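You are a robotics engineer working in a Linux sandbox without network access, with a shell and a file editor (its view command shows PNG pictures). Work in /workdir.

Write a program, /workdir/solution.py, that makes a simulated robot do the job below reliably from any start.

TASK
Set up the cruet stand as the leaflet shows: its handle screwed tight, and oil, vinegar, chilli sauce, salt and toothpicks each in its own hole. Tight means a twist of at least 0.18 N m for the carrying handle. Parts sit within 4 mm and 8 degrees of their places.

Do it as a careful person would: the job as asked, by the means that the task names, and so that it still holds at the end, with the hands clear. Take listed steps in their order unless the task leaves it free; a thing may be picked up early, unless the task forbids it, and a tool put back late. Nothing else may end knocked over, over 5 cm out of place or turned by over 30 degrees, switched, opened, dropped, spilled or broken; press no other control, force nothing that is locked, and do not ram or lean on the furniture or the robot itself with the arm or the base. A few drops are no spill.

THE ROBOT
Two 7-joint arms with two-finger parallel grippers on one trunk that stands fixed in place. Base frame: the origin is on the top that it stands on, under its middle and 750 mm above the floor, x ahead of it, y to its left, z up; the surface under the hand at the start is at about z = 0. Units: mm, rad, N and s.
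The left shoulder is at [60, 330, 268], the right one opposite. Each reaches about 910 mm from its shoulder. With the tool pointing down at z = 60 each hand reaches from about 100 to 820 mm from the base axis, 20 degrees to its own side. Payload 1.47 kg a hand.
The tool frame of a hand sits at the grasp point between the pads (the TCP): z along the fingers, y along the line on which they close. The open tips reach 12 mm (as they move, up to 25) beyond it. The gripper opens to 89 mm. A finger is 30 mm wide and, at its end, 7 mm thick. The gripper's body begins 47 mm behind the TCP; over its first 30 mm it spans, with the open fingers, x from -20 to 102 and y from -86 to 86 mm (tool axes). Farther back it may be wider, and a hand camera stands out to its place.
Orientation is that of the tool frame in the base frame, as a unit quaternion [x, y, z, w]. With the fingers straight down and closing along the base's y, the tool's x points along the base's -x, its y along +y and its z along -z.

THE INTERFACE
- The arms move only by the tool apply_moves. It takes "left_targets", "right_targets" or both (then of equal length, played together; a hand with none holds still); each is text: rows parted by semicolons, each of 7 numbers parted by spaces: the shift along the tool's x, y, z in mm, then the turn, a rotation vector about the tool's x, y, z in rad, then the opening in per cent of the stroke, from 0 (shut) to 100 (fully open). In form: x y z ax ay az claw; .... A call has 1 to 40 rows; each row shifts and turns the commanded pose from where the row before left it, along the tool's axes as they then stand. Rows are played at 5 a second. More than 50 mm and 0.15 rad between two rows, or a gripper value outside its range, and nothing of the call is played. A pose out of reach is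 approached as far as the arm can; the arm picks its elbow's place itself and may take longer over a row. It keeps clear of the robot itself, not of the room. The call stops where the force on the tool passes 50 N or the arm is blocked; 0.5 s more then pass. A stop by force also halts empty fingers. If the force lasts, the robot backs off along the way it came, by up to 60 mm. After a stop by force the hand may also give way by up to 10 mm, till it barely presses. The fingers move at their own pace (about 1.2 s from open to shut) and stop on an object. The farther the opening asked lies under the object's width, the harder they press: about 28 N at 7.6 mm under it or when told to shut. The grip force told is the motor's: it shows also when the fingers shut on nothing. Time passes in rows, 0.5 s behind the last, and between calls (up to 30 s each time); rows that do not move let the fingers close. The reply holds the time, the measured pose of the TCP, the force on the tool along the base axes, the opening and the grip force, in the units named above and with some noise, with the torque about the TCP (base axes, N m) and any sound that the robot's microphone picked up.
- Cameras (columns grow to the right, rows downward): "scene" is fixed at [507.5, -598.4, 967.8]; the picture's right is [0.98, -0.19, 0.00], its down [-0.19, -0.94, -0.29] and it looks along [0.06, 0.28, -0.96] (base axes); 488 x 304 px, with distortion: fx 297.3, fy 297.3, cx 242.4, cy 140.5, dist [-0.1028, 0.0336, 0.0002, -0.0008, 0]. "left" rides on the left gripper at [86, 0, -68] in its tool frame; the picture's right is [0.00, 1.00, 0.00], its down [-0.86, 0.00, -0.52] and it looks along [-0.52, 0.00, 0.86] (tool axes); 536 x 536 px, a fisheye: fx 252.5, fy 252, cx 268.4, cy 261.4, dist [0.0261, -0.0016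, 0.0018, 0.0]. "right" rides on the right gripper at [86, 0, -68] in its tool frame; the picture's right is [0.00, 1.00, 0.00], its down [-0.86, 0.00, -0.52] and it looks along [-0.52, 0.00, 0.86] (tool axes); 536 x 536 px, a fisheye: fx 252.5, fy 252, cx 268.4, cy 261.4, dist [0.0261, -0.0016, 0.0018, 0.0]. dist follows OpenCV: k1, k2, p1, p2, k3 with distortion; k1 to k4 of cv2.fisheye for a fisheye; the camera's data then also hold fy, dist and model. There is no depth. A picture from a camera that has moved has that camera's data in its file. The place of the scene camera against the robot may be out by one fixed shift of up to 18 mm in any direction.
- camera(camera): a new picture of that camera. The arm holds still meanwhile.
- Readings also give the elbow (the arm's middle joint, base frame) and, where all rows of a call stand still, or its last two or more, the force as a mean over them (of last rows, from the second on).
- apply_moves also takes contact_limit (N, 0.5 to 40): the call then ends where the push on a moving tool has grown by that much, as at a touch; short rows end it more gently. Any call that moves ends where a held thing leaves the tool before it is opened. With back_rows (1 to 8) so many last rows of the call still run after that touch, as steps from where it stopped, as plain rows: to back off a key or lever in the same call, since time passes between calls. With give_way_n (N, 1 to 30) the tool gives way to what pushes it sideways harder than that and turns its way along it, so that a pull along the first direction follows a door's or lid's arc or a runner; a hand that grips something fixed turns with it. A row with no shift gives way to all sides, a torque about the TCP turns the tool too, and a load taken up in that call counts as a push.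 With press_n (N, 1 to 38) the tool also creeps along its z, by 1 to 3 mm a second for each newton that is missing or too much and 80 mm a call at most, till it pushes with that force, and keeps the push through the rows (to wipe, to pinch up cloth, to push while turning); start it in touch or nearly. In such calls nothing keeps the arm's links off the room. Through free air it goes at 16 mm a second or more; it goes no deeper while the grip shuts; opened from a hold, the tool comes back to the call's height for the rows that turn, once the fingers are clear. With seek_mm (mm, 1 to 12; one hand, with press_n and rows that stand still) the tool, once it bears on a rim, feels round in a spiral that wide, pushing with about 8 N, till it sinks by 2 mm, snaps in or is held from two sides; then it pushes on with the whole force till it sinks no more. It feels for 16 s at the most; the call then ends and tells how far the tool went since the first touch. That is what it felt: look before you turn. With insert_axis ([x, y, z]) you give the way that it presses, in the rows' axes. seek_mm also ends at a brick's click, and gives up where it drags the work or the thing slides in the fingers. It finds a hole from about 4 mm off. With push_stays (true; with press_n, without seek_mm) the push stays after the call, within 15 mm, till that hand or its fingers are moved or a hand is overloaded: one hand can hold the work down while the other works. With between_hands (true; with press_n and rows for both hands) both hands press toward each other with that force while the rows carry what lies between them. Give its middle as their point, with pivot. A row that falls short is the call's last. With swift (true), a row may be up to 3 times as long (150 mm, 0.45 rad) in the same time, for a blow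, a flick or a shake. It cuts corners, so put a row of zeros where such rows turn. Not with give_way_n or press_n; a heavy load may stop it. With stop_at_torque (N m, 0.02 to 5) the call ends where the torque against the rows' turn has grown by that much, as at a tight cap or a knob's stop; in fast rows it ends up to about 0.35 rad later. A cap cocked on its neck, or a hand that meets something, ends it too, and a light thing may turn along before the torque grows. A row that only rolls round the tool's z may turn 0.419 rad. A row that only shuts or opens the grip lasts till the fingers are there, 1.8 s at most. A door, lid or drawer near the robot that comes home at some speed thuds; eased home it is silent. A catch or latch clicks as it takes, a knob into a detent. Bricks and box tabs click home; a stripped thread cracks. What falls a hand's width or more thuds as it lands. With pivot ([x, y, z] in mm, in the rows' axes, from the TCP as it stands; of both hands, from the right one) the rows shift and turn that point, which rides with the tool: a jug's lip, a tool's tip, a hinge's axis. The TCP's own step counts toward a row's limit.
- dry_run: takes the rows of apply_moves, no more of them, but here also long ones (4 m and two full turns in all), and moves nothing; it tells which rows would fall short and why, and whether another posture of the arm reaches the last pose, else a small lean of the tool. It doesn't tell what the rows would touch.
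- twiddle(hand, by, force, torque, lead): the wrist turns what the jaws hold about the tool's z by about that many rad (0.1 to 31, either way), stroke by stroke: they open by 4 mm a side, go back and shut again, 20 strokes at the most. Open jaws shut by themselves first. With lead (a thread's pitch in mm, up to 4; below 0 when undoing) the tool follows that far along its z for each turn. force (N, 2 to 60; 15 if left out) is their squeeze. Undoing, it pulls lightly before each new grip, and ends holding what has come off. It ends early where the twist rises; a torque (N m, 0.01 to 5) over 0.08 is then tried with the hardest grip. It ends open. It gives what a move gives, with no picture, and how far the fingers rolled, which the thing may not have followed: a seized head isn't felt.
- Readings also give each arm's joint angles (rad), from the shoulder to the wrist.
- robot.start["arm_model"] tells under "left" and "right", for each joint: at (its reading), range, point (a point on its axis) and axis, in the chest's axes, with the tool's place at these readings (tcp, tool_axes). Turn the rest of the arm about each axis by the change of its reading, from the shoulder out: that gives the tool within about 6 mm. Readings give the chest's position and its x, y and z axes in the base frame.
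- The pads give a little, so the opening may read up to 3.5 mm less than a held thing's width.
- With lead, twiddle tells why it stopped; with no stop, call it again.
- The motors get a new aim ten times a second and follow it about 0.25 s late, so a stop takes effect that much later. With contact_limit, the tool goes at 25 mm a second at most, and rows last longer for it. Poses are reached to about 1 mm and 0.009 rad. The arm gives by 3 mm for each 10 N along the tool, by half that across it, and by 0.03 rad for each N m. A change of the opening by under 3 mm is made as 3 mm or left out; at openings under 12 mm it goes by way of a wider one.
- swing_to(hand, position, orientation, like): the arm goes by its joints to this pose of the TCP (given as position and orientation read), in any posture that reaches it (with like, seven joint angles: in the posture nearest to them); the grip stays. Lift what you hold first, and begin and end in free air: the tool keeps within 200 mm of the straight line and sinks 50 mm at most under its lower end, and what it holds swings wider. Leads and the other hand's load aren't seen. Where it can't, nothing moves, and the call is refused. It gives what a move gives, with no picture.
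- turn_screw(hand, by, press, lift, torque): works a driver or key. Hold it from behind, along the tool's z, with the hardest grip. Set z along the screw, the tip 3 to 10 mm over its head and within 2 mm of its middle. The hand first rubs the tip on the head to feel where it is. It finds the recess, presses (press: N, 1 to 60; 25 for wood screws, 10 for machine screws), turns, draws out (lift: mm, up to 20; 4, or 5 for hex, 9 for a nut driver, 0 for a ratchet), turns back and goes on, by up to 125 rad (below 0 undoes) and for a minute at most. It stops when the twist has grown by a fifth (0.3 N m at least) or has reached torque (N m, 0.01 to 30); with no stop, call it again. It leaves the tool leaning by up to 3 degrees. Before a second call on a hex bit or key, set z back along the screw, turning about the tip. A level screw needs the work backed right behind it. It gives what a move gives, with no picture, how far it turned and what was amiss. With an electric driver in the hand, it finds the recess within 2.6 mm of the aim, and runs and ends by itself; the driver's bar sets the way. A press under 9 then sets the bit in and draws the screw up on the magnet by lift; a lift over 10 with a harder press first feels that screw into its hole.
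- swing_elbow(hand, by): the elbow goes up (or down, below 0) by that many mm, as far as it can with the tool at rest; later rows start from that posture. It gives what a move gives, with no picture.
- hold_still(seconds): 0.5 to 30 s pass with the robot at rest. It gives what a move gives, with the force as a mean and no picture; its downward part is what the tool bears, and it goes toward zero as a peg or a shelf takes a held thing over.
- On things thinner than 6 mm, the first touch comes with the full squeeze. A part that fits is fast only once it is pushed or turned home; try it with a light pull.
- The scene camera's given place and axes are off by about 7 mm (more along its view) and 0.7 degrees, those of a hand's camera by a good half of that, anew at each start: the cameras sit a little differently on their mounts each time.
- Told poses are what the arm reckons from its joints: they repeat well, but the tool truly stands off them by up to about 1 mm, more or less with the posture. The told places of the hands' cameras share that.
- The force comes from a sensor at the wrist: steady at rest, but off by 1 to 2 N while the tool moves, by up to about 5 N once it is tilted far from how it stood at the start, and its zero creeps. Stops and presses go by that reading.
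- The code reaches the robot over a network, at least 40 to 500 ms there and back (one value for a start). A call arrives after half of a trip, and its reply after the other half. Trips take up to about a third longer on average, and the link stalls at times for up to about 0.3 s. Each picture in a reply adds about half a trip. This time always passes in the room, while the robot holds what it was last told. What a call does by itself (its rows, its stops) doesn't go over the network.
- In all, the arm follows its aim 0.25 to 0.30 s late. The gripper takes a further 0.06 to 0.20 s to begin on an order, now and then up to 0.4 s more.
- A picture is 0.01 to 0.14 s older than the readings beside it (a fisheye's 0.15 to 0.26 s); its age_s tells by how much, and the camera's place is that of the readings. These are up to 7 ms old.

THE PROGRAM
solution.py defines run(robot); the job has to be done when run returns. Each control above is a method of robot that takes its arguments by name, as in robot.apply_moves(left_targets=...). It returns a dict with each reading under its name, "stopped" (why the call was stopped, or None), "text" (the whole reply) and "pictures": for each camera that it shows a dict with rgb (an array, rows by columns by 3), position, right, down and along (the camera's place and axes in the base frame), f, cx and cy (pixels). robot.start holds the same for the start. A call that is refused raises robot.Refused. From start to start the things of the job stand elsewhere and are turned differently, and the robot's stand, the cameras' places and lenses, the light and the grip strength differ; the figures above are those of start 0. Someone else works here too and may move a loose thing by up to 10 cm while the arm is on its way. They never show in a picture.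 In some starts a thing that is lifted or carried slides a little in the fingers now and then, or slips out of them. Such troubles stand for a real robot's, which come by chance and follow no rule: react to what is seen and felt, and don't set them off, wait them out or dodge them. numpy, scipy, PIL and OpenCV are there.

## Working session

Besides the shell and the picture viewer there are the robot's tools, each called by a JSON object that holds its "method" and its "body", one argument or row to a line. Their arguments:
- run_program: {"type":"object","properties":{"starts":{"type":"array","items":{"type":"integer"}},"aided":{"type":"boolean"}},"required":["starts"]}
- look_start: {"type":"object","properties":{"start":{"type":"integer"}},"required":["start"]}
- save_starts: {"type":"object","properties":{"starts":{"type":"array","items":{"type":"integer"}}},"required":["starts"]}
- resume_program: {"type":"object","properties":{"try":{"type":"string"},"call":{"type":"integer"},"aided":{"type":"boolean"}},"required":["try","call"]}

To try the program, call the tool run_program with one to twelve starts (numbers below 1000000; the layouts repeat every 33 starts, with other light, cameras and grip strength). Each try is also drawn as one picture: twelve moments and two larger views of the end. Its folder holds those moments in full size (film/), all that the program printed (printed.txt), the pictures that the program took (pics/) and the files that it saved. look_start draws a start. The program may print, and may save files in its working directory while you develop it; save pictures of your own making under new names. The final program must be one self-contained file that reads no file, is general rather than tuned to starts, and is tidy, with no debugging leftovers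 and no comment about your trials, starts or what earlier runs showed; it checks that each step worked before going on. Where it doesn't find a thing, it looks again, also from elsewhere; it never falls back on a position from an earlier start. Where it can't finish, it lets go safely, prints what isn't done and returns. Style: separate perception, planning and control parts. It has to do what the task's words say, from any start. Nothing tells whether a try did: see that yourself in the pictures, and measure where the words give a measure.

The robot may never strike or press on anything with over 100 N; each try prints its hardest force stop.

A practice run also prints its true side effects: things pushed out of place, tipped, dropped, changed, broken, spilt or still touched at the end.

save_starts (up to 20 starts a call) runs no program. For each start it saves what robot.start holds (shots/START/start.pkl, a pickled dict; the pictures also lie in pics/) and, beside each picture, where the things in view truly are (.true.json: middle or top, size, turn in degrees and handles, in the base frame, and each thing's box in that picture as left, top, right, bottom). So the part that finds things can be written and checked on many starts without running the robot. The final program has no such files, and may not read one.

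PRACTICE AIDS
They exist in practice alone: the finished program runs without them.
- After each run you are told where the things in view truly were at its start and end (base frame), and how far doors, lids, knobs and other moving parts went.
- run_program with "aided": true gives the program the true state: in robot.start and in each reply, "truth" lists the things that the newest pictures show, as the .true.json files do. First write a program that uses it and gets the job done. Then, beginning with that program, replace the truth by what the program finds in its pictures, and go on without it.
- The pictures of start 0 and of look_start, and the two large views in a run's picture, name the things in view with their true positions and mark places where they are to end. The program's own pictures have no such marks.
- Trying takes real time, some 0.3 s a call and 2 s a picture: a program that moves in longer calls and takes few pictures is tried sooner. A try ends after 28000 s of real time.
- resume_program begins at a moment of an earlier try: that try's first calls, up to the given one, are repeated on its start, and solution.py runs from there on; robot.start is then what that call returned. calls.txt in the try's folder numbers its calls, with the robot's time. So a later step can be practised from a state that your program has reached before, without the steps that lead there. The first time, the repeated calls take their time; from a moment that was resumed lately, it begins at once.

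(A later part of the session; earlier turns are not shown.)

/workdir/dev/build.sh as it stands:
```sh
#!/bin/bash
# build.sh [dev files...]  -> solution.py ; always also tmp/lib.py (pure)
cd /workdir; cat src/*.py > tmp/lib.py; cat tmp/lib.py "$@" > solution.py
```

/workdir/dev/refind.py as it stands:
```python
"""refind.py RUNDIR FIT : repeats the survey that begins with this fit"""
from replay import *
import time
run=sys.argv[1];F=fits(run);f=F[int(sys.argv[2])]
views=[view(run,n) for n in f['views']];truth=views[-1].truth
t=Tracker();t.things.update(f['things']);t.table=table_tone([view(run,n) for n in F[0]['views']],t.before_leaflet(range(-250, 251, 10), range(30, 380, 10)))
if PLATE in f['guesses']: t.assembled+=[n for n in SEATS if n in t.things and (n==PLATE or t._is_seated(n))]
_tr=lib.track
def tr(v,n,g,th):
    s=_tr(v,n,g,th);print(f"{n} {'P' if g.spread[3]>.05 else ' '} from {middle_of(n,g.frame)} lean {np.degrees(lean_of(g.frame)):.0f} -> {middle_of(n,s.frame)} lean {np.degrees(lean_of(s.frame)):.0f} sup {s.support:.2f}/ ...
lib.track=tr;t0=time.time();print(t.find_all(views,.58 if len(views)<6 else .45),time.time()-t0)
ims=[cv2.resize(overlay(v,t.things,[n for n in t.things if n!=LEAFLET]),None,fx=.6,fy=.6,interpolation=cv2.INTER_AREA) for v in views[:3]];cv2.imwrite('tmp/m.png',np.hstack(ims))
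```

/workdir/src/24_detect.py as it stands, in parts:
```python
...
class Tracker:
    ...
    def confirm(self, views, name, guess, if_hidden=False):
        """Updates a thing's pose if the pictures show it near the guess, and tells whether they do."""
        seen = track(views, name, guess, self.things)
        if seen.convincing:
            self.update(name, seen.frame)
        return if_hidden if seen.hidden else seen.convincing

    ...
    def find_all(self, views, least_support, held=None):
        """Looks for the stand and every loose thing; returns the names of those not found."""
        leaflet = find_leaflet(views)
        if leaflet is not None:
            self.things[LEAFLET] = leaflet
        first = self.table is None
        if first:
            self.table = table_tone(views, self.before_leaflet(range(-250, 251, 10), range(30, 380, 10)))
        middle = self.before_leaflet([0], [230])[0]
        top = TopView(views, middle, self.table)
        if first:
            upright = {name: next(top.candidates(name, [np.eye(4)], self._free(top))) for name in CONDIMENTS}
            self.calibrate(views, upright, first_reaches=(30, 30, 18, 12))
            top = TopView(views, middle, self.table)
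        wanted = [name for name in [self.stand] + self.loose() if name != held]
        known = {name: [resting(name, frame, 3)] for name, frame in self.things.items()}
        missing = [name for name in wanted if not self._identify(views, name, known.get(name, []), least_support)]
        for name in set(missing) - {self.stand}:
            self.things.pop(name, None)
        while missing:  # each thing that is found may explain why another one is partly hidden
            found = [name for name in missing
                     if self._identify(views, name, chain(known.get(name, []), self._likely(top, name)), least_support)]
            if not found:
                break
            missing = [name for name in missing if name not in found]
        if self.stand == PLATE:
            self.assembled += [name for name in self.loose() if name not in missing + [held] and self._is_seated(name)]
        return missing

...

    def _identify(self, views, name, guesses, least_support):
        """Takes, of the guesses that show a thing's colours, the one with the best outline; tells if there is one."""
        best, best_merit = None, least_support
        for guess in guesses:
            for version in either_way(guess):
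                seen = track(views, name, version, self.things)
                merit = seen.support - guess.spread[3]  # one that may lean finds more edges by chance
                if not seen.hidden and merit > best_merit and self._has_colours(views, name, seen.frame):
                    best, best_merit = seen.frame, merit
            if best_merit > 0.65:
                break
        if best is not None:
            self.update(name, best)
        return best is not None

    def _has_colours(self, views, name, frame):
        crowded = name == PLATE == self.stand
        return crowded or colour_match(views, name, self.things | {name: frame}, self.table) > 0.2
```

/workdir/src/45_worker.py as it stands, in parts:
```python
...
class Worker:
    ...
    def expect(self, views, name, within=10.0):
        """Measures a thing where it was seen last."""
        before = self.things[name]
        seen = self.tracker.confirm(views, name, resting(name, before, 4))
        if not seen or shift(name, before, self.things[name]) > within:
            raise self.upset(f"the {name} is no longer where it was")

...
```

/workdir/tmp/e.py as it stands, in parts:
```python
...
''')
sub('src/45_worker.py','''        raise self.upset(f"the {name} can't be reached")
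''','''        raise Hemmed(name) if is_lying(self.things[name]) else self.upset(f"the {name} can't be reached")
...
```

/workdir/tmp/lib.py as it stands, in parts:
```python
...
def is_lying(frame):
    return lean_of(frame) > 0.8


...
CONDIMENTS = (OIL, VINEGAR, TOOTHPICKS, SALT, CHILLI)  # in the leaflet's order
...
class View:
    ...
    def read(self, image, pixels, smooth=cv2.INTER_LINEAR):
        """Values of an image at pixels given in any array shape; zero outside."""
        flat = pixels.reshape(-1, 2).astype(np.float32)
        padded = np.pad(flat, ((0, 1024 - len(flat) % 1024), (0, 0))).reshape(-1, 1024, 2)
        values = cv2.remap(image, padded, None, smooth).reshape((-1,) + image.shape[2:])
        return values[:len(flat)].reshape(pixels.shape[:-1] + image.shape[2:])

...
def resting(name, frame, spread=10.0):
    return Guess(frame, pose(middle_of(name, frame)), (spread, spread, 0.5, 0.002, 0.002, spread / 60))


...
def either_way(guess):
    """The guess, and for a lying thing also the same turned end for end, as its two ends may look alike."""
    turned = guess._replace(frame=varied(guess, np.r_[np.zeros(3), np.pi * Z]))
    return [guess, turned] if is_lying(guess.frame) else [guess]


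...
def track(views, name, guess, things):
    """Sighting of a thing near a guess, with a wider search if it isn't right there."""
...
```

```bash
cd /workdir; python - <<'E'
import re
p='src/24_detect.py'
s=open(p).read()
s=s.replace("self._identify(","self.identify(").replace("def _identify(","def identify(")
old=s[s.index("        best, best_merit = None, least_support\n"):s.index("            if best_merit > 0.65:")]
new='''        best, best_merit, least_points = None, least_support, 25 * min(len(views), 4)
        for guess in guesses:
            for turned, version in enumerate(either_way(guess)):
                seen = track(views, name, version, self.things)
                merit = seen.support - 0.04 * turned - guess.spread[3]  # one that may lean finds more edges by chance
                if seen.points >= least_points and merit > best_merit and self._has_colours(views, name, seen.frame):
                    best, best_merit = seen.frame, merit
'''
s=s.replace(old,new)
open(p,'w').write(s)
p='src/45_worker.py'
s=open(p).read()
old='''        seen = self.tracker.confirm(views, name, resting(name, before, 4))
        if not seen or shift'''
new='''        if name in CONDIMENTS and is_lying(before):
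            seen = self.tracker.identify(views, name, [resting(name, before, 4)], 0.45)
        else:
            seen = self.tracker.confirm(views, name, resting(name, before, 4))
        if not seen or shift'''
assert old in s
s=s.replace(old,new)
open(p,'w').write(s)
E
grep -n "def shift" -A8 src/*.py; grep -n "def is_lying" -A4 src/*.py; dev/build.sh; awk 'length>120' src/*.py; grep -n "_identify" dev/*.py; cat dev/hem.py; cat dev/trace.py
```

```text
src/10_models.py:239:def shift(name, before, after):
src/10_models.py-240-    """How far the farthest part of a thing has moved between two poses."""
src/10_models.py-241-    points = SHAPES[name].balls[:, :3]
src/10_models.py-242-    return length(transform(after, points) - transform(before, points)).max()
src/10_models.py-243-
src/10_models.py-244-
src/10_models.py-245-FULL_OPENING = 89.0
src/10_models.py-246-POINTING_DOWN = spin(np.pi, Y)
src/10_models.py-247-CAMERA_MOUNT = pose((86, 0, -68), -0.5435 * Y)
src/10_models.py:66:def is_lying(frame):
src/10_models.py-67-    return lean_of(frame) > 0.8
src/10_models.py-68-
src/10_models.py-69-
src/10_models.py-70-def transform(frame, points):

# ---------------- dev: lay condiments against the stand or the leaflet first ----------------
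HEM={}
def hem(w,name,rng):
    base=w.things[BASE];r=SHAPES[name].radius;lf=w.things[LEAFLET]
    foot=pose(place_of(lf)*(1,1,0),heading(lf[:3,0])*Z)
    walls=[base@spin(k*np.pi/2)@pose(((100,60)[k%2],rng.uniform(-1,1)*(20,50)[k%2],0)) for k in rng.permutation(4)]
    walls.insert(rng.integers(2,5),foot@spin(-np.pi/2)@pose((0,rng.uniform(-150,150),0)))
    for wall in walls:
        wall[2,3]=0
        for gap in(30,50,75):
            c=transform(wall,[(r+gap,0,0)])[0];h=heading(wall[:3,0])
            seats=raised(np.vstack([lying(name,c[0],c[1],h+s*np.pi/2)@SPINS for s in(1,-1)]),12)
            b=balls_of(name,seats[0]);rm=(w.room.distance(b[:,:3]-(0,0,12),(name,TABLE))-b[:,3]).min()
            if rm<15 or (w.room.ground@wall[:3,0]).max()+60<c@wall[:3,0]: continue
            push=[wall@pose((2*r+gap+8,0,r*.7))@spin(l,Y)@pose(fingertip(0)*Z)@spin(q*np.pi/2)@POINTING_DOWN@pose((0,0,0)) for l in(.3,.6) for q in(1,3)]
            push=pose(8*wall[:3,0])@np.array(push);ways=np.hstack([downward(push,70),(pose(-(gap+12)*wall[:3,0])@push)[:,None]])
            opts=w.planner.options(ways,risk(w.planner.hand_gap(ways,0,(name,)).min(axis=1)),w.arm.joints)
            if not opts or not w.planner.transfers(name,seats,w.arm.joints): print(' nohem',len(opts));continue
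            w.pick_up(name,seats);seat=w.carry(seats)
            for _ in range(2): w.look();w.hover(seat,2)
            w.let_go();w.things[name]=raised(seat,-12)
            o=w.travel([o._replace(way=o.way[:-1]) for o in opts]);w.arm.set_opening(0)
            w.arm.glide(o.way[-1],contact_limit=4);w.arm.glide(ways[o.index,-1],stride=2,contact_limit=2)
            w.arm.glide(pose(8*wall[:3,0])@w.arm.tool,stride=2);w.rise()
            print('HEM',name,np.round(transform(inverse(base),[TRUTH[name]['centre']])[0]),'wall at',np.round(place_of(inverse(base)@wall)))
            raise w.upset('hemmed on purpose')
_fit_part=fit_part
def fit_part(worker,name):
    if 'rng' not in HEM:
        HEM['rng']=np.random.default_rng(int(time.time()));HEM['names']=[TOOTHPICKS,[SALT,CHILLI][HEM["rng"].integers(2)]]
    if name in HEM['names'] and not worker.load:
        HEM['names'].remove(name);hem(worker,name,HEM['rng'])
    _fit_part(worker,name)
timed(Planner,'drags',lambda r:[(round(float(t.cost),1),[int(i) for i in np.unravel_index(t.index,(2,4,4,3))]) for t in r[0][:1]])


# ---------------- dev: logging ----------------
import time, pickle, functools
np.set_printoptions(precision=1, suppress=True, linewidth=200)
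NAMES = {'cruet base':BASE,'cruet plate':PLATE,'carrying handle':HANDLE,'olive oil cruet':OIL,'vinegar cruet':VINEGAR,'chilli sauce cruet':CHILLI,'salt shaker':SALT,'toothpick holder':TOOTHPICKS,'leaflet':LEAFLET}
HELD=[None,None];TRUTH = {}; LOG = {'n':0}
def true_frame(t):
    n=NAMES[t['name']];c=np.array(t['centre']);a=np.radians(t['yaw'])
    if n==LEAFLET: return pose(c*(1,1,0),a*Z)@pose((0,-96.5,2),(np.pi/2-.5)*X)
    if t['tilt']>60: return lying(n,c[0],c[1],a)
    return pose((c[0],c[1],t['foot_top_z'][0]),a*Z)
def brief(f): return f"{place_of(f)} yaw {np.degrees(heading(f[:3,2] if is_lying(f) else f[:3,0])):.1f} lean {np.degrees(lean_of(f)):.1f}"
class Spy:
    def __init__(s,r):
        s.r=r;s.Refused=r.Refused;s.start=r.start;s.note(r.start)
    def note(s,rep):
        for t in rep.get('truth') or []:
            n=NAMES[t['name']];o=TRUTH.get(n)
            if o and n!=HELD[0] and n!=HELD[1] and length(np.subtract(o['centre'],t['centre']))>12: print(f" JUMP {n} {o['centre']} -> {t['centre']} tilt {t['tilt']} held {HELD}")
            TRUTH[n]=t
    def __getattr__(s,k):
        def call(**a):
            try: rep=getattr(s.r,k)(**a)
            except s.Refused as e: print('   REFUSED',k,e);raise
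            LOG['n']+=1;s.note(rep);h=a.get('hand') or ('left' if 'left_targets' in a else 'right')
            if k=='dry_run':
                if 'fall short' in rep['text']: print('   dry:',rep['text'][:200])
            elif k not in('camera','hold_still'):
                o={x:y for x,y in a.items() if x not in('hand','position','orientation','like') and 'targets' not in x}
                dq=f" dq {np.abs(np.array(rep[h+'_joint angles'])-a['like']).max():.2f} q {np.round(a['like'],1)}" if k=='swing_to' else ''
                print(f"  #{LOG['n']} {rep['clock']:.0f}s {k[:5]} {o or ''} p {rep[h+'_position']} w {rep[h+'_width']}/{rep[h+'_grip_force']:.0f} F {rep[h+'_ft_force']} Tz {rep[h+'_torque'][2]}{dq}",'STOP '+rep['stopped'].replace('the force on the tool changed by as much as was asked','touch')[:70] if rep['stopped'] else '',[l for l in rep['text'].split('\n') if 'sound' in l or 'leant' in l] or '')
            return rep
        return call
_View=View;VIEWS=[]
class View(_View):
    def __init__(s,picture,balls,mount):
        super().__init__(picture,balls,mount);s.n=len(VIEWS);VIEWS.append(0)
        p=dict(picture);p['rgb']=cv2.imencode('.png',np.asarray(p['rgb']))[1]
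        pickle.dump(dict(pic=p,balls=balls,mount=mount,truth=dict(TRUTH),call=LOG['n']),open(f'view{s.n:03d}.pkl','wb'))
FITS=[]
_fit=fit
def fit(views,guesses,things,*a,**k):
    t=time.process_time();r=_fit(views,guesses,things,*a,**k)
    FITS.append(dict(views=[v.n for v in views],guesses={n:tuple(g) for n,g in guesses.items()},things=dict(things),a=a,k=k,res={n:tuple(s) for n,s in r[0].items()},mount=r[1]));pickle.dump(FITS,open('fits.pkl','wb'))
    for n,s in r[0].items():
        if a and a[0]==(3,2,2) and s.support>.5 or s.points<1: continue
        d=middle_of(n,s.frame)-middle_of(n,guesses[n].frame)
        e=middle_of(n,s.frame)-TRUTH[n]['centre'] if n in TRUTH else ''
        print(f" fit{len(FITS)-1} {n}: {brief(s.frame)} moved {d} sup {s.support:.2f}/{s.points:.0f} err {e}",f"truetilt {TRUTH[n]['tilt']}" if n in TRUTH else '')
    if len(a)>1: print(' mount',place_of(r[1]),np.degrees(turn_of(r[1])),f'{time.process_time()-t:.1f}s')
    return r
def timed(cls,name,show=lambda r:''):
    f=getattr(cls,name)
    @functools.wraps(f)
    def g(*a,**k):
        t=time.process_time();r=f(*a,**k);print(f" {name} {time.process_time()-t:.1f}s",show(r));return r
    setattr(cls,name,g)
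timed(Planner,'transfers',lambda r:[(round(float(t.cost),1),round(np.degrees(np.pi-lean_of(t.pick.way[0]))),round(t.opening)) for t in r[:2]])
timed(Planner,'route',lambda r:None if r is None else len(r))
timed(Planner,'strokes',lambda r:[(round(float(t.cost),1),float(r[1][t.index])) for t in r[0][:1]])
def named(cls,name):
    f=getattr(cls,name)
    @functools.wraps(f)
    def g(self,*a,**k):
        print(f" == {name}",*[x for x in a if isinstance(x,str)]);r=f(self,*a,**k)
        if name=='lower': print(f' height {self.load.name} {r:.1f}')
        if name=='take_hold': HELD[:]=[self.load.name,HELD[0]]
        return r
    setattr(cls,name,g)
for _n in 'survey take_hold carry lower let_go set_down insert verify views_of_stand'.split(): named(Worker,_n)
_cm=colour_match
def colour_match(*a):
    r=_cm(*a);print(f"     colour {r:.2f}") if r<.35 else 0;return r
_run=run
def run(robot):
    import sys, traceback
    out=sys.stdout;sys.stdout=open('log.txt','w',buffering=1)
    try: _run(Spy(robot))
    except SystemExit: pass
    except BaseException: traceback.print_exc(file=sys.stdout);print(traceback.format_exc()[-300:],file=out);raise SystemExit
    finally:
        print(' FINAL',{n:(t['centre'],t['yaw'],t['tilt']) for n,t in TRUTH.items()})
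        sys.stdout=out;print(''.join(l for l in open('log.txt') if l[0]!=' ')[-400:])
```

```bash
cd /workdir; for a in "runs/045_start29 388" "runs/045_start23 180" "runs/042_start13 319"; do echo "== $a"; timeout 250 python dev/refind.py $a 2>&1 | grep -E "salt|tooth|\[\]|\['|Error|Trace" | tail -8 | cut -c1-200; done
```

```text
== runs/045_start29 388
salt P from [442.32 172.63  32.1 ] lean 90 -> [443.2  172.05  27.78] lean 94 sup 0.38/364 col 0.78 true [391.0, 514.0, 35.0] 180
salt P from [382.32 507.63  85.9 ] lean 0 -> [392.2  513.82  41.75] lean 4 sup 0.53/490 col 0.82 true [391.0, 514.0, 35.0] 180
salt P from [442.32 330.13  85.9 ] lean 0 -> [443.86 332.46  86.18] lean 2 sup 0.48/403 col 0.43 true [391.0, 514.0, 35.0] 180
salt P from [402.32 507.63  67.1 ] lean 90 -> [408.15 502.89  73.78] lean 124 sup 0.45/359 col 0.63 true [391.0, 514.0, 35.0] 180
salt P from [402.32 507.63  67.1 ] lean 90 -> [406.95 497.32  68.86] lean 63 sup 0.39/405 col 0.60 true [391.0, 514.0, 35.0] 180
salt P from [319.82 320.13  67.1 ] lean 90 -> [319.84 319.56  68.44] lean 89 sup 0.34/207 col 0.73 true [391.0, 514.0, 35.0] 180
salt P from [319.82 320.13  67.1 ] lean 90 -> [321.43 305.24  93.48] lean 67 sup 0.45/235 col 0.02 true [391.0, 514.0, 35.0] 180
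[] 43.32788825035095
== runs/045_start23 180
toothpick holder   from [223.14 237.47  14.2 ] lean 90 -> [216.17 230.95  14.28] lean 90 sup 0.49/238 col 0.00 true [594.0, 241.0, 14.0] 90
toothpick holder   from [198.14 257.47  14.2 ] lean 90 -> [195.85 253.14  14.2 ] lean 90 sup 0.36/267 col 0.00 true [594.0, 241.0, 14.0] 90
toothpick holder   from [198.14 257.47  14.2 ] lean 90 -> [197.5  253.65  14.19] lean 90 sup 0.29/277 col 0.00 true [594.0, 241.0, 14.0] 90
toothpick holder   from [255.64 212.47  14.2 ] lean 90 -> [249.44 204.83  14.23] lean 90 sup 0.50/232 col 0.00 true [594.0, 241.0, 14.0] 90
toothpick holder   from [255.64 212.47  14.2 ] lean 90 -> [248.71 205.42  14.22] lean 90 sup 0.52/225 col 0.00 true [594.0, 241.0, 14.0] 90
toothpick holder   from [598.14 242.47  14.2 ] lean 90 -> [594.56 241.88  14.01] lean 90 sup 0.80/280 col 0.43 true [594.0, 241.0, 14.0] 90
toothpick holder   from [598.14 242.47  14.2 ] lean 90 -> [594.29 238.54  14.07] lean 90 sup 0.58/271 col 0.43 true [594.0, 241.0, 14.0] 90
[] 25.84899616241455
== runs/042_start13 319
toothpick holder   from [ 519.3  -427.95   39.27] lean 0 -> [ 519.2  -428.09   39.29] lean 0 sup 0.87/437 col 0.47 true [519.0, -427.0, 38.0] 0
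salt   from [538.87 -14.56  17.17] lean 90 -> [538.87 -14.31  17.1 ] lean 90 sup 0.60/484 col 0.86 true [536.0, -13.0, 17.0] 90
salt   from [538.87 -14.56  17.17] lean 90 -> [535.36 -13.03  16.97] lean 90 sup 0.78/493 col 0.86 true [536.0, -13.0, 17.0] 90
[] 13.084657907485962
```

```bash
cd /workdir; dev/build.sh dev/trace.py dev/hem.py; python -c "import solution"
```

```text
(no output)
```

{"method": "run_program", "body": {
  "starts": [23,29,13,40],
  "aided": true
}}

```text
start 23: the program ran to its end; ended at 1251 s after 564 calls; force stops 0; side effects: none; picture: runs/046_start23/film.png
truly, at the start (base frame, mm): cruet base middle [477.0, 237.0, 37.0], turned -5.0 degrees; cruet plate middle [728.0, 259.0, 10.0], turned 129.0 degrees; olive oil cruet middle [250.0, 354.0, 63.0], turned 98.0 degrees; vinegar cruet middle [389.0, 395.0, 63.0], turned -4.0 degrees; chilli sauce cruet middle [313.0, 551.0, 48.0], turned 11.0 degrees; salt shaker middle [385.0, 572.0, 35.0], turned -127.0 degrees; toothpick holder middle [289.0, 427.0, 38.0], turned -60.0 degrees; carrying handle middle [484.0, 487.0, 14.0], turned 48.0 degrees; leaflet middle [280.0, 74.0, 133.0], turned 143.0 degrees
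truly, at the end (base frame, mm): cruet base middle [480.0, 239.0, 37.0], turned -8.0 degrees; cruet plate middle [481.0, 239.0, 52.0], turned 172.0 degrees; olive oil cruet middle [528.0, 208.0, 77.0], turned 28.0 degrees; vinegar cruet middle [426.0, 223.0, 77.0], turned 48.0 degrees; chilli sauce cruet middle [313.0, 551.0, 48.0], turned 11.0 degrees; salt shaker middle [385.0, 572.0, 35.0], turned -127.0 degrees; toothpick holder middle [492.0, 340.0, 14.0], turned 82.0 degrees; carrying handle middle [480.0, 239.0, 117.0], turned 6.0 degrees; leaflet middle [280.0, 74.0, 133.0], turned 143.0 degrees
older lies where the fingers can't get round it.
Setback: the toothpick holder lies where the fingers can't get round it.
Setback: the toothpick holder is no longer where it was.
Setback: the toothpick holder is no longer where it was.
Setback: the toothpick holder is no longer where it was.
Giving up: the toothpick holder is no longer where it was.
Not done: toothpick holder, salt, chilli sauce.

start 29: the program ran to its end; ended at 1023 s after 465 calls; force stops 0; side effects: none; picture: runs/046_start29/film.png
truly, at the start (base frame, mm): cruet base middle [431.0, 332.0, 37.0], turned -56.0 degrees; cruet plate middle [686.0, 299.0, 10.0], turned 44.0 degrees; olive oil cruet middle [451.0, 515.0, 63.0], turned 76.0 degrees; vinegar cruet middle [384.0, 672.0, 63.0], turned -2.0 degrees; chilli sauce cruet middle [274.0, 513.0, 48.0], turned -85.0 degrees; salt shaker middle [128.0, 440.0, 35.0], turned -67.0 degrees; toothpick holder middle [357.0, 518.0, 38.0], turned -58.0 degrees; carrying handle middle [587.0, 445.0, 14.0], turned 60.0 degrees; leaflet middle [333.0, 146.0, 133.0], turned 135.0 degrees
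truly, at the end (base frame, mm): cruet base middle [434.0, 331.0, 37.0], turned -56.0 degrees; cruet plate middle [435.0, 331.0, 52.0], turned 124.0 degrees; olive oil cruet middle [445.0, 273.0, 77.0], turned 130.0 degrees; vinegar cruet middle [386.0, 361.0, 77.0], turned -72.0 degrees; toothpick holder middle [520.0, 234.0, 14.0], turned 124.0 degrees; carrying handle middle [434.0, 331.0, 117.0], turned -72.0 degrees
't get round it.
Setback: the toothpick holder is no longer where it was.
Setback: the toothpick holder lies where the fingers can't get round it.
Setback: the toothpick holder is no longer where it was.
Setback: the toothpick holder lies where the fingers can't get round it.
Giving up: the toothpick holder lies where the fingers can't get round it.
Not done: toothpick holder, salt, chilli sauce.

start 13: the program ran to its end; ended at 1831 s after 856 calls; force stops 0; side effects: none; picture: runs/046_start13/film.png
truly, at the start (base frame, mm): cruet base middle [392.0, -316.0, 37.0], turned 130.0 degrees; cruet plate middle [357.0, -533.0, 10.0], turned -30.0 degrees; olive oil cruet middle [678.0, -181.0, 63.0], turned -141.0 degrees; vinegar cruet middle [440.0, -148.0, 63.0], turned 73.0 degrees; chilli sauce cruet middle [644.0, -236.0, 48.0], turned 47.0 degrees; salt shaker middle [552.0, -144.0, 35.0], turned -9.0 degrees; toothpick holder middle [519.0, -427.0, 38.0], turned -162.0 degrees; carrying handle middle [568.0, -289.0, 14.0], turned 25.0 degrees; leaflet middle [311.0, -38.0, 133.0], turned 43.0 degrees
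truly, at the end (base frame, mm): cruet base middle [392.0, -319.0, 37.0], turned 131.0 degrees; cruet plate middle [391.0, -319.0, 52.0], turned -50.0 degrees; olive oil cruet middle [377.0, -264.0, 77.0], turned -100.0 degrees; vinegar cruet middle [442.0, -343.0, 77.0], turned 42.0 degrees; chilli sauce cruet middle [364.0, -341.0, 62.0], turned 3.0 degrees; salt shaker middle [330.0, -297.0, 49.0], turned -3.0 degrees; toothpick holder middle [404.0, -382.0, 52.0], turned 30.0 degrees; carrying handle middle [392.0, -319.0, 117.0], turned -94.0 degrees; leaflet middle [311.0, -38.0, 133.0], turned 43.0 degrees
where the fingers can't get round it.
Setback: the salt is not in the fingers.
Setback: the chilli sauce is not in the fingers.
Setback: the chilli sauce lies where the fingers can't get round it.
Setback: the chilli sauce lies where the fingers can't get round it.
Setback: the chilli sauce lies where the fingers can't get round it.
All parts are in their places. The handle is tight, at 0.25 N m.

start 40: the program ran to its end; ended at 1622 s after 776 calls; force stops 0; side effects: none; picture: runs/046_start40/film.png
truly, at the start (base frame, mm): cruet base middle [450.0, -296.0, 37.0], turned 69.0 degrees; cruet plate middle [401.0, -591.0, 10.0], turned -128.0 degrees; olive oil cruet middle [564.0, -110.0, 63.0], turned -36.0 degrees; vinegar cruet middle [725.0, -313.0, 63.0], turned -162.0 degrees; chilli sauce cruet middle [673.0, -176.0, 48.0], turned 87.0 degrees; salt shaker middle [602.0, -369.0, 35.0], turned 162.0 degrees; toothpick holder middle [585.0, -440.0, 38.0], turned 138.0 degrees; carrying handle middle [616.0, -233.0, 14.0], turned 131.0 degrees; leaflet middle [289.0, -87.0, 133.0], turned 41.0 degrees
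truly, at the end (base frame, mm): cruet base middle [452.0, -296.0, 37.0], turned 75.0 degrees; cruet plate middle [452.0, -297.0, 52.0], turned -105.0 degrees; olive oil cruet middle [489.0, -253.0, 77.0], turned -36.0 degrees; vinegar cruet middle [461.0, -353.0, 77.0], turned 124.0 degrees; chilli sauce cruet middle [418.0, -289.0, 62.0], turned 108.0 degrees; salt shaker middle [437.0, -234.0, 49.0], turned -110.0 degrees; toothpick holder middle [407.0, -343.0, 52.0], turned -138.0 degrees; carrying handle middle [452.0, -296.0, 117.0], turned -73.0 degrees; leaflet middle [289.0, -87.0, 133.0], turned 41.0 degrees
ck holder had to be laid in the open first.
HEM chilli sauce [-116.  -16.   17.] wall at [-100.  -12.    1.]
Setback: hemmed on purpose.
Setback: the chilli sauce lies where the fingers can't get round it.
Setback: the chilli sauce lies where the fingers can't get round it.
Setback: the chilli sauce had to be laid in the open first.
All parts are in their places. The handle is tight, at 0.29 N m.
```

```bash
cd /workdir; for r in 23 29; do echo "=== $r"; awk '/HEM/{f=1} f' runs/046_start$r/log.txt | grep -E "^[A-Z]|toothpick|drags|== " | cut -c1-190 | head -70; done
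```

```text
=== 23
HEM toothpick holder [  5. -73.  14.] wall at [  6. -60.   0.]
Setback: hemmed on purpose.
 == survey
 fit190 toothpick holder: [453.7 346.   14.4] yaw -8.5 lean 90.0 moved [ 0.8 -2.9  0.2] sup 0.36/489 err [ 4.2 28.3  0.4] truetilt 90
 fit191 toothpick holder: [448.8 351.1  11.6] yaw -6.0 lean 89.8 moved [-0.5  0.4 -0.1] sup 0.31/485 err [-0.4 35.1 -2.3] truetilt 90
 fit192 toothpick holder: [529.1 333.9  14.3] yaw 170.7 lean 90.0 moved [-0.7 -3.   0.1] sup 0.33/488 err [ 2.6 28.2  0.3] truetilt 90
 fit193 toothpick holder: [516.1 339.3  11.4] yaw 168.5 lean 89.6 moved [-0.4 -0.7 -0.1] sup 0.25/489 err [-10.1  35.1  -2.3] truetilt 90
 fit195 toothpick holder: [453.7 346.   14.4] yaw -8.5 lean 90.0 moved [ 0.8 -2.9  0.2] sup 0.36/489 err [ 4.2 28.3  0.4] truetilt 90
 fit196 toothpick holder: [448.8 351.1  11.6] yaw -6.0 lean 89.8 moved [-0.5  0.4 -0.1] sup 0.31/485 err [-0.4 35.1 -2.3] truetilt 90
 fit197 toothpick holder: [529.1 333.9  14.3] yaw 170.7 lean 90.0 moved [-0.7 -3.   0.1] sup 0.33/488 err [ 2.6 28.2  0.3] truetilt 90
 fit198 toothpick holder: [516.1 339.3  11.4] yaw 168.5 lean 89.6 moved [-0.4 -0.7 -0.1] sup 0.25/489 err [-10.1  35.1  -2.3] truetilt 90
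 fit199 toothpick holder: [470.3 324.    0. ] yaw -0.0 lean 0.0 moved [-0.3 -1.   0. ] sup 0.40/546 err [-17.7  12.   25. ] truetilt 90
 fit200 toothpick holder: [490.8 313.2  -2.3] yaw 14.3 lean 0.4 moved [ 0.5 -0.7 -0. ] sup 0.39/521 err [ 2.6  1.  22.7] truetilt 90
 fit201 toothpick holder: [522.4 306.3   0. ] yaw 0.0 lean 0.0 moved [-0.8 -1.2  0. ] sup 0.33/502 err [34.4 -5.7 25. ] truetilt 90
 fit202 toothpick holder: [511.7 311.3   2.3] yaw 12.8 lean 0.2 moved [-0.3 -0.2 -0. ] sup 0.40/533 err [23.7 -0.5 27.2] truetilt 90
 fit203 toothpick holder: [329.5 541.7  -0. ] yaw 0.0 lean 0.0 moved [-3.7  1.8 -0. ] sup 0.36/358 err [-158.5  229.7   24.9] truetilt 90
 fit204 toothpick holder: [315.8 549.9  -2.8] yaw 1.9 lean 0.3 moved [-0.8  0.5  0.1] sup 0.56/226 err [-172.3  238.1   22.2] truetilt 90
 fit205 toothpick holder: [491.9 305.9   0.1] yaw 0.0 lean 0.0 moved [-1.2  0.9  0.1] sup 0.41/479 err [ 3.9 -6.1 25.1] truetilt 90
 fit206 toothpick holder: [491.  274.8  -1.7] yaw 21.0 lean 0.4 moved [ 0.7  0.1 -0. ] sup 0.29/346 err [  2.8 -37.5  23.3] truetilt 90
 fit207 toothpick holder: [914.3  77.3   0. ] yaw -0.0 lean 0.0 moved [ 1.1 -5.2  0. ] sup 0.16/354 err [ 426.3 -234.7   25. ] truetilt 90
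 fit208 toothpick holder: [922.4  49.7   0.6] yaw -1.0 lean 0.7 moved [ 0.  -1.5  0. ] sup 0.28/320 err [ 434.  -262.1   25.6] truetilt 90
 fit209 toothpick holder: [450.4 316.8  13.9] yaw -7.9 lean 90.0 moved [-1.7 -1.  -0.3] sup 0.68/414 err [ 0.9 -0.5 -0.1] truetilt 90
 fit210 toothpick holder: [525.4 303.7  14.3] yaw 169.3 lean 90.0 moved [-3.5 -1.5  0.1] sup 0.47/422 err [-0.8 -1.   0.3] truetilt 90
 fit211 toothpick holder: [524.2 307.4  14.5] yaw 173.1 lean 90.2 moved [-0.3 -1.5 -0.3] sup 0.52/417 err [-2.5  0.1  0.4] truetilt 90
 == take_hold toothpick holder
Setback: the toothpick holder lies where the fingers can't get round it.
 drags 0.2s [(16.6, [1, 1, 3, 2])]
 fit212 toothpick holder: [450.2 318.1  13.8] yaw -8.5 lean 90.0 moved [-0.2  0.9 -0.2] sup 0.95/95 err [ 0.7  0.4 -0.2] truetilt 90
 fit213 toothpick holder: [525.1 306.8  14. ] yaw 171.2 lean 90.0 moved [-2.3  1.2  0. ] sup 0.63/100 err [-1.4  0.7 -0. ] truetilt 90
Setback: the toothpick holder is no longer where it was.
 == survey
 fit216 toothpick holder: [450.3 316.7  13.8] yaw -8.2 lean 90.0 moved [-0.  -0.4 -0.1] sup 0.66/422 err [ 0.9 -0.9 -0.2] truetilt 90
 fit217 toothpick holder: [524.1 304.5  14. ] yaw 170.3 lean 90.0 moved [-3.2 -0.5  0. ] sup 0.46/421 err [-2.3 -1.  -0. ] truetilt 90
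 fit218 toothpick holder: [523.7 307.4  13.6] yaw 173.0 lean 90.4 moved [ 0.6 -2.3 -0.1] sup 0.52/417 err [-3.   0.1 -0.7] truetilt 90
 == take_hold toothpick holder
Setback: the toothpick holder lies where the fingers can't get round it.
 drags 0.2s [(17.1, [1, 1, 3, 2])]
 fit220 toothpick holder: [450.3 317.8  13.6] yaw -8.6 lean 90.0 moved [-0.1  0.9 -0.2] sup 0.92/95 err [ 0.8  0.  -0.3] truetilt 90
 fit221 toothpick holder: [525.2 306.5  13.8] yaw 171.3 lean 90.0 moved [-2.2  1.3  0. ] sup 0.62/101 err [-1.3  0.4 -0.2] truetilt 90
 == survey
 fit226 toothpick holder: [451.3 321.9  13.7] yaw -7.4 lean 90.0 moved [ 0.3 -0.5  0.1] sup 0.75/458 err [ 1.9 -0.2 -0.3] truetilt 90
 fit227 toothpick holder: [525.5 311.6  13.6] yaw 172.1 lean 90.0 moved [-2.7 -0.3 -0.1] sup 0.53/449 err [-1.1 -0.  -0.4] truetilt 90
 fit228 toothpick holder: [514.5 313.1  12.7] yaw 171.8 lean 90.4 moved [-0.2 -0.6  0.1] sup 0.60/448 err [-12.1   1.7  -1.6] truetilt 90
 == take_hold toothpick holder
Setback: the toothpick holder lies where the fingers can't get round it.
 drags 0.4s [(-0.3, [1, 1, 3, 0])]
 fit230 toothpick holder: [451.1 322.6  13.6] yaw -8.1 lean 90.0 moved [-0.2  0.3 -0.1] sup 0.88/94 err [ 1.7  0.1 -0.4] truetilt 90
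 fit231 toothpick holder: [525.5 312.   13.7] yaw 171.7 lean 90.0 moved [-3.   0.8  0. ] sup 0.67/101 err [-1.1  0.6 -0.3] truetilt 90
Setback: the toothpick holder is no longer where it was.
 == survey
 fit234 toothpick holder: [451.3 322.   13.5] yaw -7.2 lean 90.0 moved [ 0.1  0.3 -0.2] sup 0.73/457 err [ 2.   0.1 -0.5] truetilt 90
 fit235 toothpick holder: [525.7 312.   13.5] yaw 172.5 lean 90.0 moved [-2.8  0.3 -0.2] sup 0.48/450 err [-0.9  0.1 -0.5] truetilt 90
 fit236 toothpick holder: [514.5 313.7  12.7] yaw 172.5 lean 90.4 moved [-0.3 -0.4  0. ] sup 0.59/448 err [-12.1   1.7  -1.6] truetilt 90
 == take_hold toothpick holder
Setback: the toothpick holder lies where the fingers can't get round it.
 drags 0.4s [(-0.7, [1, 1, 3, 0])]
 fit238 toothpick holder: [451.1 323.1  13.4] yaw -8.3 lean 90.0 moved [-0.3  0.4 -0.1] sup 0.93/94 err [ 1.7  0.5 -0.6] truetilt 90
 fit239 toothpick holder: [525.4 312.3  13.5] yaw 171.5 lean 90.0 moved [-3.1  0.9 -0. ] sup 0.72/100 err [-1.1  1.  -0.5] truetilt 90
Setback: the toothpick holder is no longer where it was.
 == survey
 fit242 toothpick holder: [451.4 322.1  13.6] yaw -7.7 lean 90.0 moved [ 0.  -0.2  0.1] sup 0.77/456 err [ 2.  -0.1 -0.4] truetilt 90
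 fit243 toothpick holder: [525.  311.7  13.5] yaw 172.0 lean 90.0 moved [-3.5  0.  -0. ] sup 0.58/450 err [-1.6  0.1 -0.5] truetilt 90
 fit244 toothpick holder: [514.8 313.2  12.7] yaw 172.0 lean 90.5 moved [-0.  -0.4  0.2] sup 0.63/448 err [-11.8   1.7  -1.6] truetilt 90
 == take_hold toothpick holder
Setback: the toothpick holder lies where the fingers can't get round it.
 drags 0.4s [(-0.7, [1, 1, 3, 0])]
 fit246 toothpick holder: [451.1 322.8  13.4] yaw -8.3 lean 90.0 moved [-0.4  0.2 -0.1] sup 0.89/94 err [ 1.6  0.1 -0.6] truetilt 90
 fit247 toothpick holder: [526.  311.8  13.6] yaw 171.5 lean 90.0 moved [-2.6  0.7  0. ] sup 0.59/101 err [-0.6  0.6 -0.4] truetilt 90
 fit248 toothpick holder: [524.4 312.2  14.1] yaw 171.9 lean 90.4 moved [ 0.1  0.1 -0.1] sup 0.67/104 err [-2.1  0.7 -0.1] truetilt 90
 == survey
=== 29
HEM toothpick holder [-112.  -15.   15.] wall at [-100.  -15.    1.]
Setback: hemmed on purpose.
 == survey
 fit161 toothpick holder: [496.3 200.4  14.2] yaw 34.1 lean 90.0 moved [-0.7  2.3 -0. ] sup 0.35/319 err [ 17.6 -23.7   0.2] truetilt 90
 fit162 toothpick holder: [510.3 209.6  15.7] yaw 32.8 lean 90.0 moved [-0.6  1.4 -0.2] sup 0.29/343 err [ 32.  -15.3   1.7] truetilt 90
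 fit163 toothpick holder: [559.4 242.8  14.2] yaw -146.1 lean 90.0 moved [-2.2  1.2 -0. ] sup 0.42/320 err [ 16.1 -24.9   0.2] truetilt 90
 fit164 toothpick holder: [552.4 230.4  15.7] yaw -148.9 lean 89.9 moved [0.2 0.3 0.2] sup 0.40/354 err [  8.  -35.8   1.8] truetilt 90
 fit166 toothpick holder: [496.3 200.4  14.2] yaw 34.1 lean 90.0 moved [-0.7  2.3 -0. ] sup 0.35/319 err [ 17.6 -23.7   0.2] truetilt 90
 fit167 toothpick holder: [510.3 209.6  15.7] yaw 32.8 lean 90.0 moved [-0.6  1.4 -0.2] sup 0.29/343 err [ 32.  -15.3   1.7] truetilt 90
 fit168 toothpick holder: [559.4 242.8  14.2] yaw -146.1 lean 90.0 moved [-2.2  1.2 -0. ] sup 0.42/320 err [ 16.1 -24.9   0.2] truetilt 90
 fit169 toothpick holder: [552.4 230.4  15.7] yaw -148.9 lean 89.9 moved [0.2 0.3 0.2] sup 0.40/354 err [  8.  -35.8   1.8] truetilt 90
 fit170 toothpick holder: [292.1 503.4  -0.1] yaw 0.0 lean 0.0 moved [-2.   1.6 -0.1] sup 0.47/305 err [-218.9  257.4   24.8] truetilt 90
 fit171 toothpick holder: [276.7 511.1  -1.7] yaw 4.0 lean 0.3 moved [ 0.8 -1.6  0.1] sup 0.53/204 err [-234.1  264.9   23.3] truetilt 90
 fit172 toothpick holder: [935.6  51.5   0. ] yaw -0.0 lean 0.0 moved [-1.  -0.3  0. ] sup 0.28/277 err [ 424.6 -194.5   25. ] truetilt 90
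 fit173 toothpick holder: [931.   46.4   0.1] yaw 31.5 lean 0.6 moved [-1.1 -0.1 -0. ] sup 0.38/278 err [ 419.8 -199.3   25. ] truetilt 90
 fit174 toothpick holder: [254.8 524.6   0.1] yaw 0.0 lean 0.0 moved [-1.8  0.4  0.1] sup 0.54/145 err [-256.2  278.6   25. ] truetilt 90
 fit175 toothpick holder: [254.  525.4  -1.6] yaw -2.4 lean 0.2 moved [ 0.  -1.   0.1] sup 0.50/141 err [-257.   279.2   23.3] truetilt 90
 fit176 toothpick holder: [921.   21.9   0. ] yaw -0.0 lean 0.0 moved [1.9 0.1 0. ] sup 0.40/260 err [ 410.  -224.1   25. ] truetilt 90
 fit177 toothpick holder: [924.6  19.3  -2.7] yaw 6.2 lean 0.3 moved [-0.6  1.7 -0. ] sup 0.47/257 err [ 413.7 -226.5   22.3] truetilt 90
 fit178 toothpick holder: [538.9 264.8  -0. ] yaw 0.0 lean 0.0 moved [-2.7  0.5 -0. ] sup 0.31/344 err [27.9 18.8 24.9] truetilt 90
 fit179 toothpick holder: [525.9 287.9  -0.6] yaw -19.4 lean 0.3 moved [-0.4  0.4  0.1] sup 0.28/323 err [15.1 41.8 24.4] truetilt 90
 fit180 toothpick holder: [835.8  62.1  -0. ] yaw -0.0 lean 0.0 moved [-0.8  0.3 -0. ] sup 0.24/321 err [ 324.8 -183.9   24.9] truetilt 90
 fit181 toothpick holder: [869.3  43.4   1.6] yaw 7.1 lean 0.2 moved [ 1.3 -0.3 -0. ] sup 0.25/280 err [ 358.4 -202.7   26.6] truetilt 90
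 fit182 toothpick holder: [514.7 235.8  -0.1] yaw -0.0 lean 0.0 moved [-1.8  1.5 -0.1] sup 0.31/394 err [  3.7 -10.2  24.8] truetilt 90
 fit183 toothpick holder: [527.5 225.    1.4] yaw 27.6 lean 0.3 moved [-0.6  0.8  0.1] sup 0.30/418 err [ 16.6 -20.8  26.4] truetilt 90
 fit184 toothpick holder: [916.   75.6  -0. ] yaw 0.0 lean 0.0 moved [-0.6  1.3 -0. ] sup 0.31/327 err [ 405.  -170.4   24.9] truetilt 90
 fit185 toothpick holder: [934.   48.    1.2] yaw 1.0 lean 0.7 moved [ 0.2 -0.6 -0. ] sup 0.37/273 err [ 423.3 -197.7   26.2] truetilt 90
 fit186 toothpick holder: [307.4 294.5  14.2] yaw 126.9 lean 90.0 moved [-5.1 -1.1  0. ] sup 0.36/195 err [-227.    79.6    0.2] truetilt 90
 fit187 toothpick holder: [285.8 284.1  16.8] yaw 136.6 lean 90.4 moved [ 0.  -2.3  0. ] sup 0.88/17 err [-253.5   64.8    2.5] truetilt 90
 fit188 toothpick holder: [261.7 355.4  14.2] yaw -50.7 lean 90.0 moved [-2.7 -1.5 -0. ] sup 0.34/199 err [-224.6   79.2    0.2] truetilt 90
 fit190 toothpick holder: [344.9 409.5  14.2] yaw 28.6 lean 90.0 moved [-0.   3.9 -0. ] sup 0.31/237 err [-131.9  182.2    0.2] truetilt 90
 fit191 toothpick holder: [360.  413.   11.7] yaw 36.4 lean 90.0 moved [ 0.4  1.3 -0. ] sup 0.31/259 err [-119.6  190.1   -2.3] truetilt 90
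 fit192 toothpick holder: [411.7 445.5  14.2] yaw -146.4 lean 90.0 moved [ 0.2 -0.3  0. ] sup 0.23/200 err [-131.7  177.9    0.2] truetilt 90
 fit193 toothpick holder: [440.  435.6  13.5] yaw -139.0 lean 90.3 moved [-0.4 -0.1  0. ] sup 0.46/81 err [-100.4  164.1   -0.7] truetilt 90
 fit194 toothpick holder: [484.5 227.3  14.4] yaw 34.5 lean 90.0 moved [-2.5  0.1  0.2] sup 0.58/240 err [5.6 3.4 0.4] truetilt 90
 fit195 toothpick holder: [480.7 225.1  13.4] yaw 33.9 lean 89.8 moved [-0.6  0.8  0.2] sup 0.78/245 err [ 2.   0.9 -0.5] truetilt 90
 fit196 toothpick holder: [549.5 272.1  14.4] yaw -145.3 lean 90.0 moved [-1.6  0.6  0.2] sup 0.53/245 err [6.5 3.9 0.4] truetilt 90
 fit197 toothpick holder: [528.7 257.9  11.4] yaw -145.4 lean 89.8 moved [-2.1 -0.6 -0. ] sup 0.46/220 err [-14.4 -10.2  -2.5] truetilt 90
 == take_hold toothpick holder
Setback: the toothpick holder lies where the fingers can't get round it.
 drags 0.2s [(27.8, [0, 3, 3, 1])]
 fit198 toothpick holder: [480.5 224.7  13.4] yaw 33.8 lean 89.8 moved [-0.1 -0.5 -0. ] sup 0.73/93 err [ 1.9  0.4 -0.5] truetilt 90
 fit199 toothpick holder: [544.5 267.4  13.4] yaw -146.3 lean 89.8 moved [-0.9 -1.1  0. ] sup 0.32/99 err [ 1.1 -0.3 -0.5] truetilt 90
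 fit200 toothpick holder: [542.5 265.9  14.6] yaw -146.3 lean 90.0 moved [-0.7  1.  -0. ] sup 0.54/102 err [-0.9 -1.8  0.6] truetilt 90
 == survey
 fit203 toothpick holder: [485.9 217.8  13.5] yaw 34.5 lean 89.8 moved [ 0.9 -0.3  0.1] sup 0.74/277 err [ 2.   0.9 -0.4] truetilt 90
 fit204 toothpick holder: [547.4 259.6  13.5] yaw -145.9 lean 89.8 moved [-1.9 -2.4  0.2] sup 0.66/271 err [-0.9 -1.2 -0.3] truetilt 90
 == take_hold toothpick holder
Setback: the toothpick holder lies where the fingers can't get round it.
 drags 0.3s [(9.3, [0, 3, 3, 0])]
 fit206 toothpick holder: [485.3 217.5  13.5] yaw 34.3 lean 89.8 moved [-0.5 -0.5  0. ] sup 0.73/93 err [ 1.5  0.4 -0.4] truetilt 90
 fit207 toothpick holder: [550.8 261.7  13.5] yaw -146.1 lean 89.8 moved [ 0.5  0.  -0. ] sup 0.44/100 err [ 2.5  0.9 -0.4] truetilt 90
 fit208 toothpick holder: [546.7 259.1  14.3] yaw -145.7 lean 89.9 moved [-0.5  1.  -0. ] sup 0.52/101 err [-1.5 -1.8  0.4] truetilt 90
 == survey
 fit211 toothpick holder: [489.6 212.   13.5] yaw 34.5 lean 89.8 moved [-1.6  3.1  0. ] sup 0.72/286 err [ 1.7  0.1 -0.4] truetilt 90
 fit212 toothpick holder: [551.3 254.1  13.6] yaw -145.9 lean 89.8 moved [-4.3  1.3  0.1] sup 0.63/278 err [-0.9 -1.8 -0.3] truetilt 90
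 == take_hold toothpick holder
Setback: the toothpick holder lies where the fingers can't get round it.
 drags 0.3s [(-0.5, [0, 3, 2, 0])]
 fit214 toothpick holder: [489.1 212.1  13.6] yaw 34.2 lean 89.8 moved [-0.4 -0.1  0. ] sup 0.79/91 err [ 1.3 -0.  -0.3] truetilt 90
 fit215 toothpick holder: [552.6 255.   13.6] yaw -146.0 lean 89.8 moved [-1.4 -0.9  0. ] sup 0.40/98 err [ 0.3 -0.8 -0.3] truetilt 90
 fit216 toothpick holder: [550.7 253.7  15. ] yaw -145.9 lean 89.9 moved [-0.7  0.4 -0. ] sup 0.60/98 err [-1.5 -2.1  1.1] truetilt 90
Setback: the toothpick holder is no longer where it was.
 == survey
 fit219 toothpick holder: [489.1 212.9  13.6] yaw 33.8 lean 89.8 moved [-0.2  0.5  0.1] sup 0.69/284 err [ 1.4  0.6 -0.3] truetilt 90
 fit220 toothpick holder: [551.1 254.3  13.7] yaw -146.1 lean 89.8 moved [-3.  -1.4  0.2] sup 0.59/278 err [-1.3 -1.4 -0.2] truetilt 90
 fit221 toothpick holder: [539.2 245.2  12.2] yaw -146.9 lean 89.8 moved [-0.9  0.1  0.1] sup 0.45/277 err [-13.4 -10.   -1.7] truetilt 90
 == take_hold toothpick holder
Setback: the toothpick holder lies where the fingers can't get round it.
 drags 0.3s [(0.0, [0, 3, 2, 0])]
```

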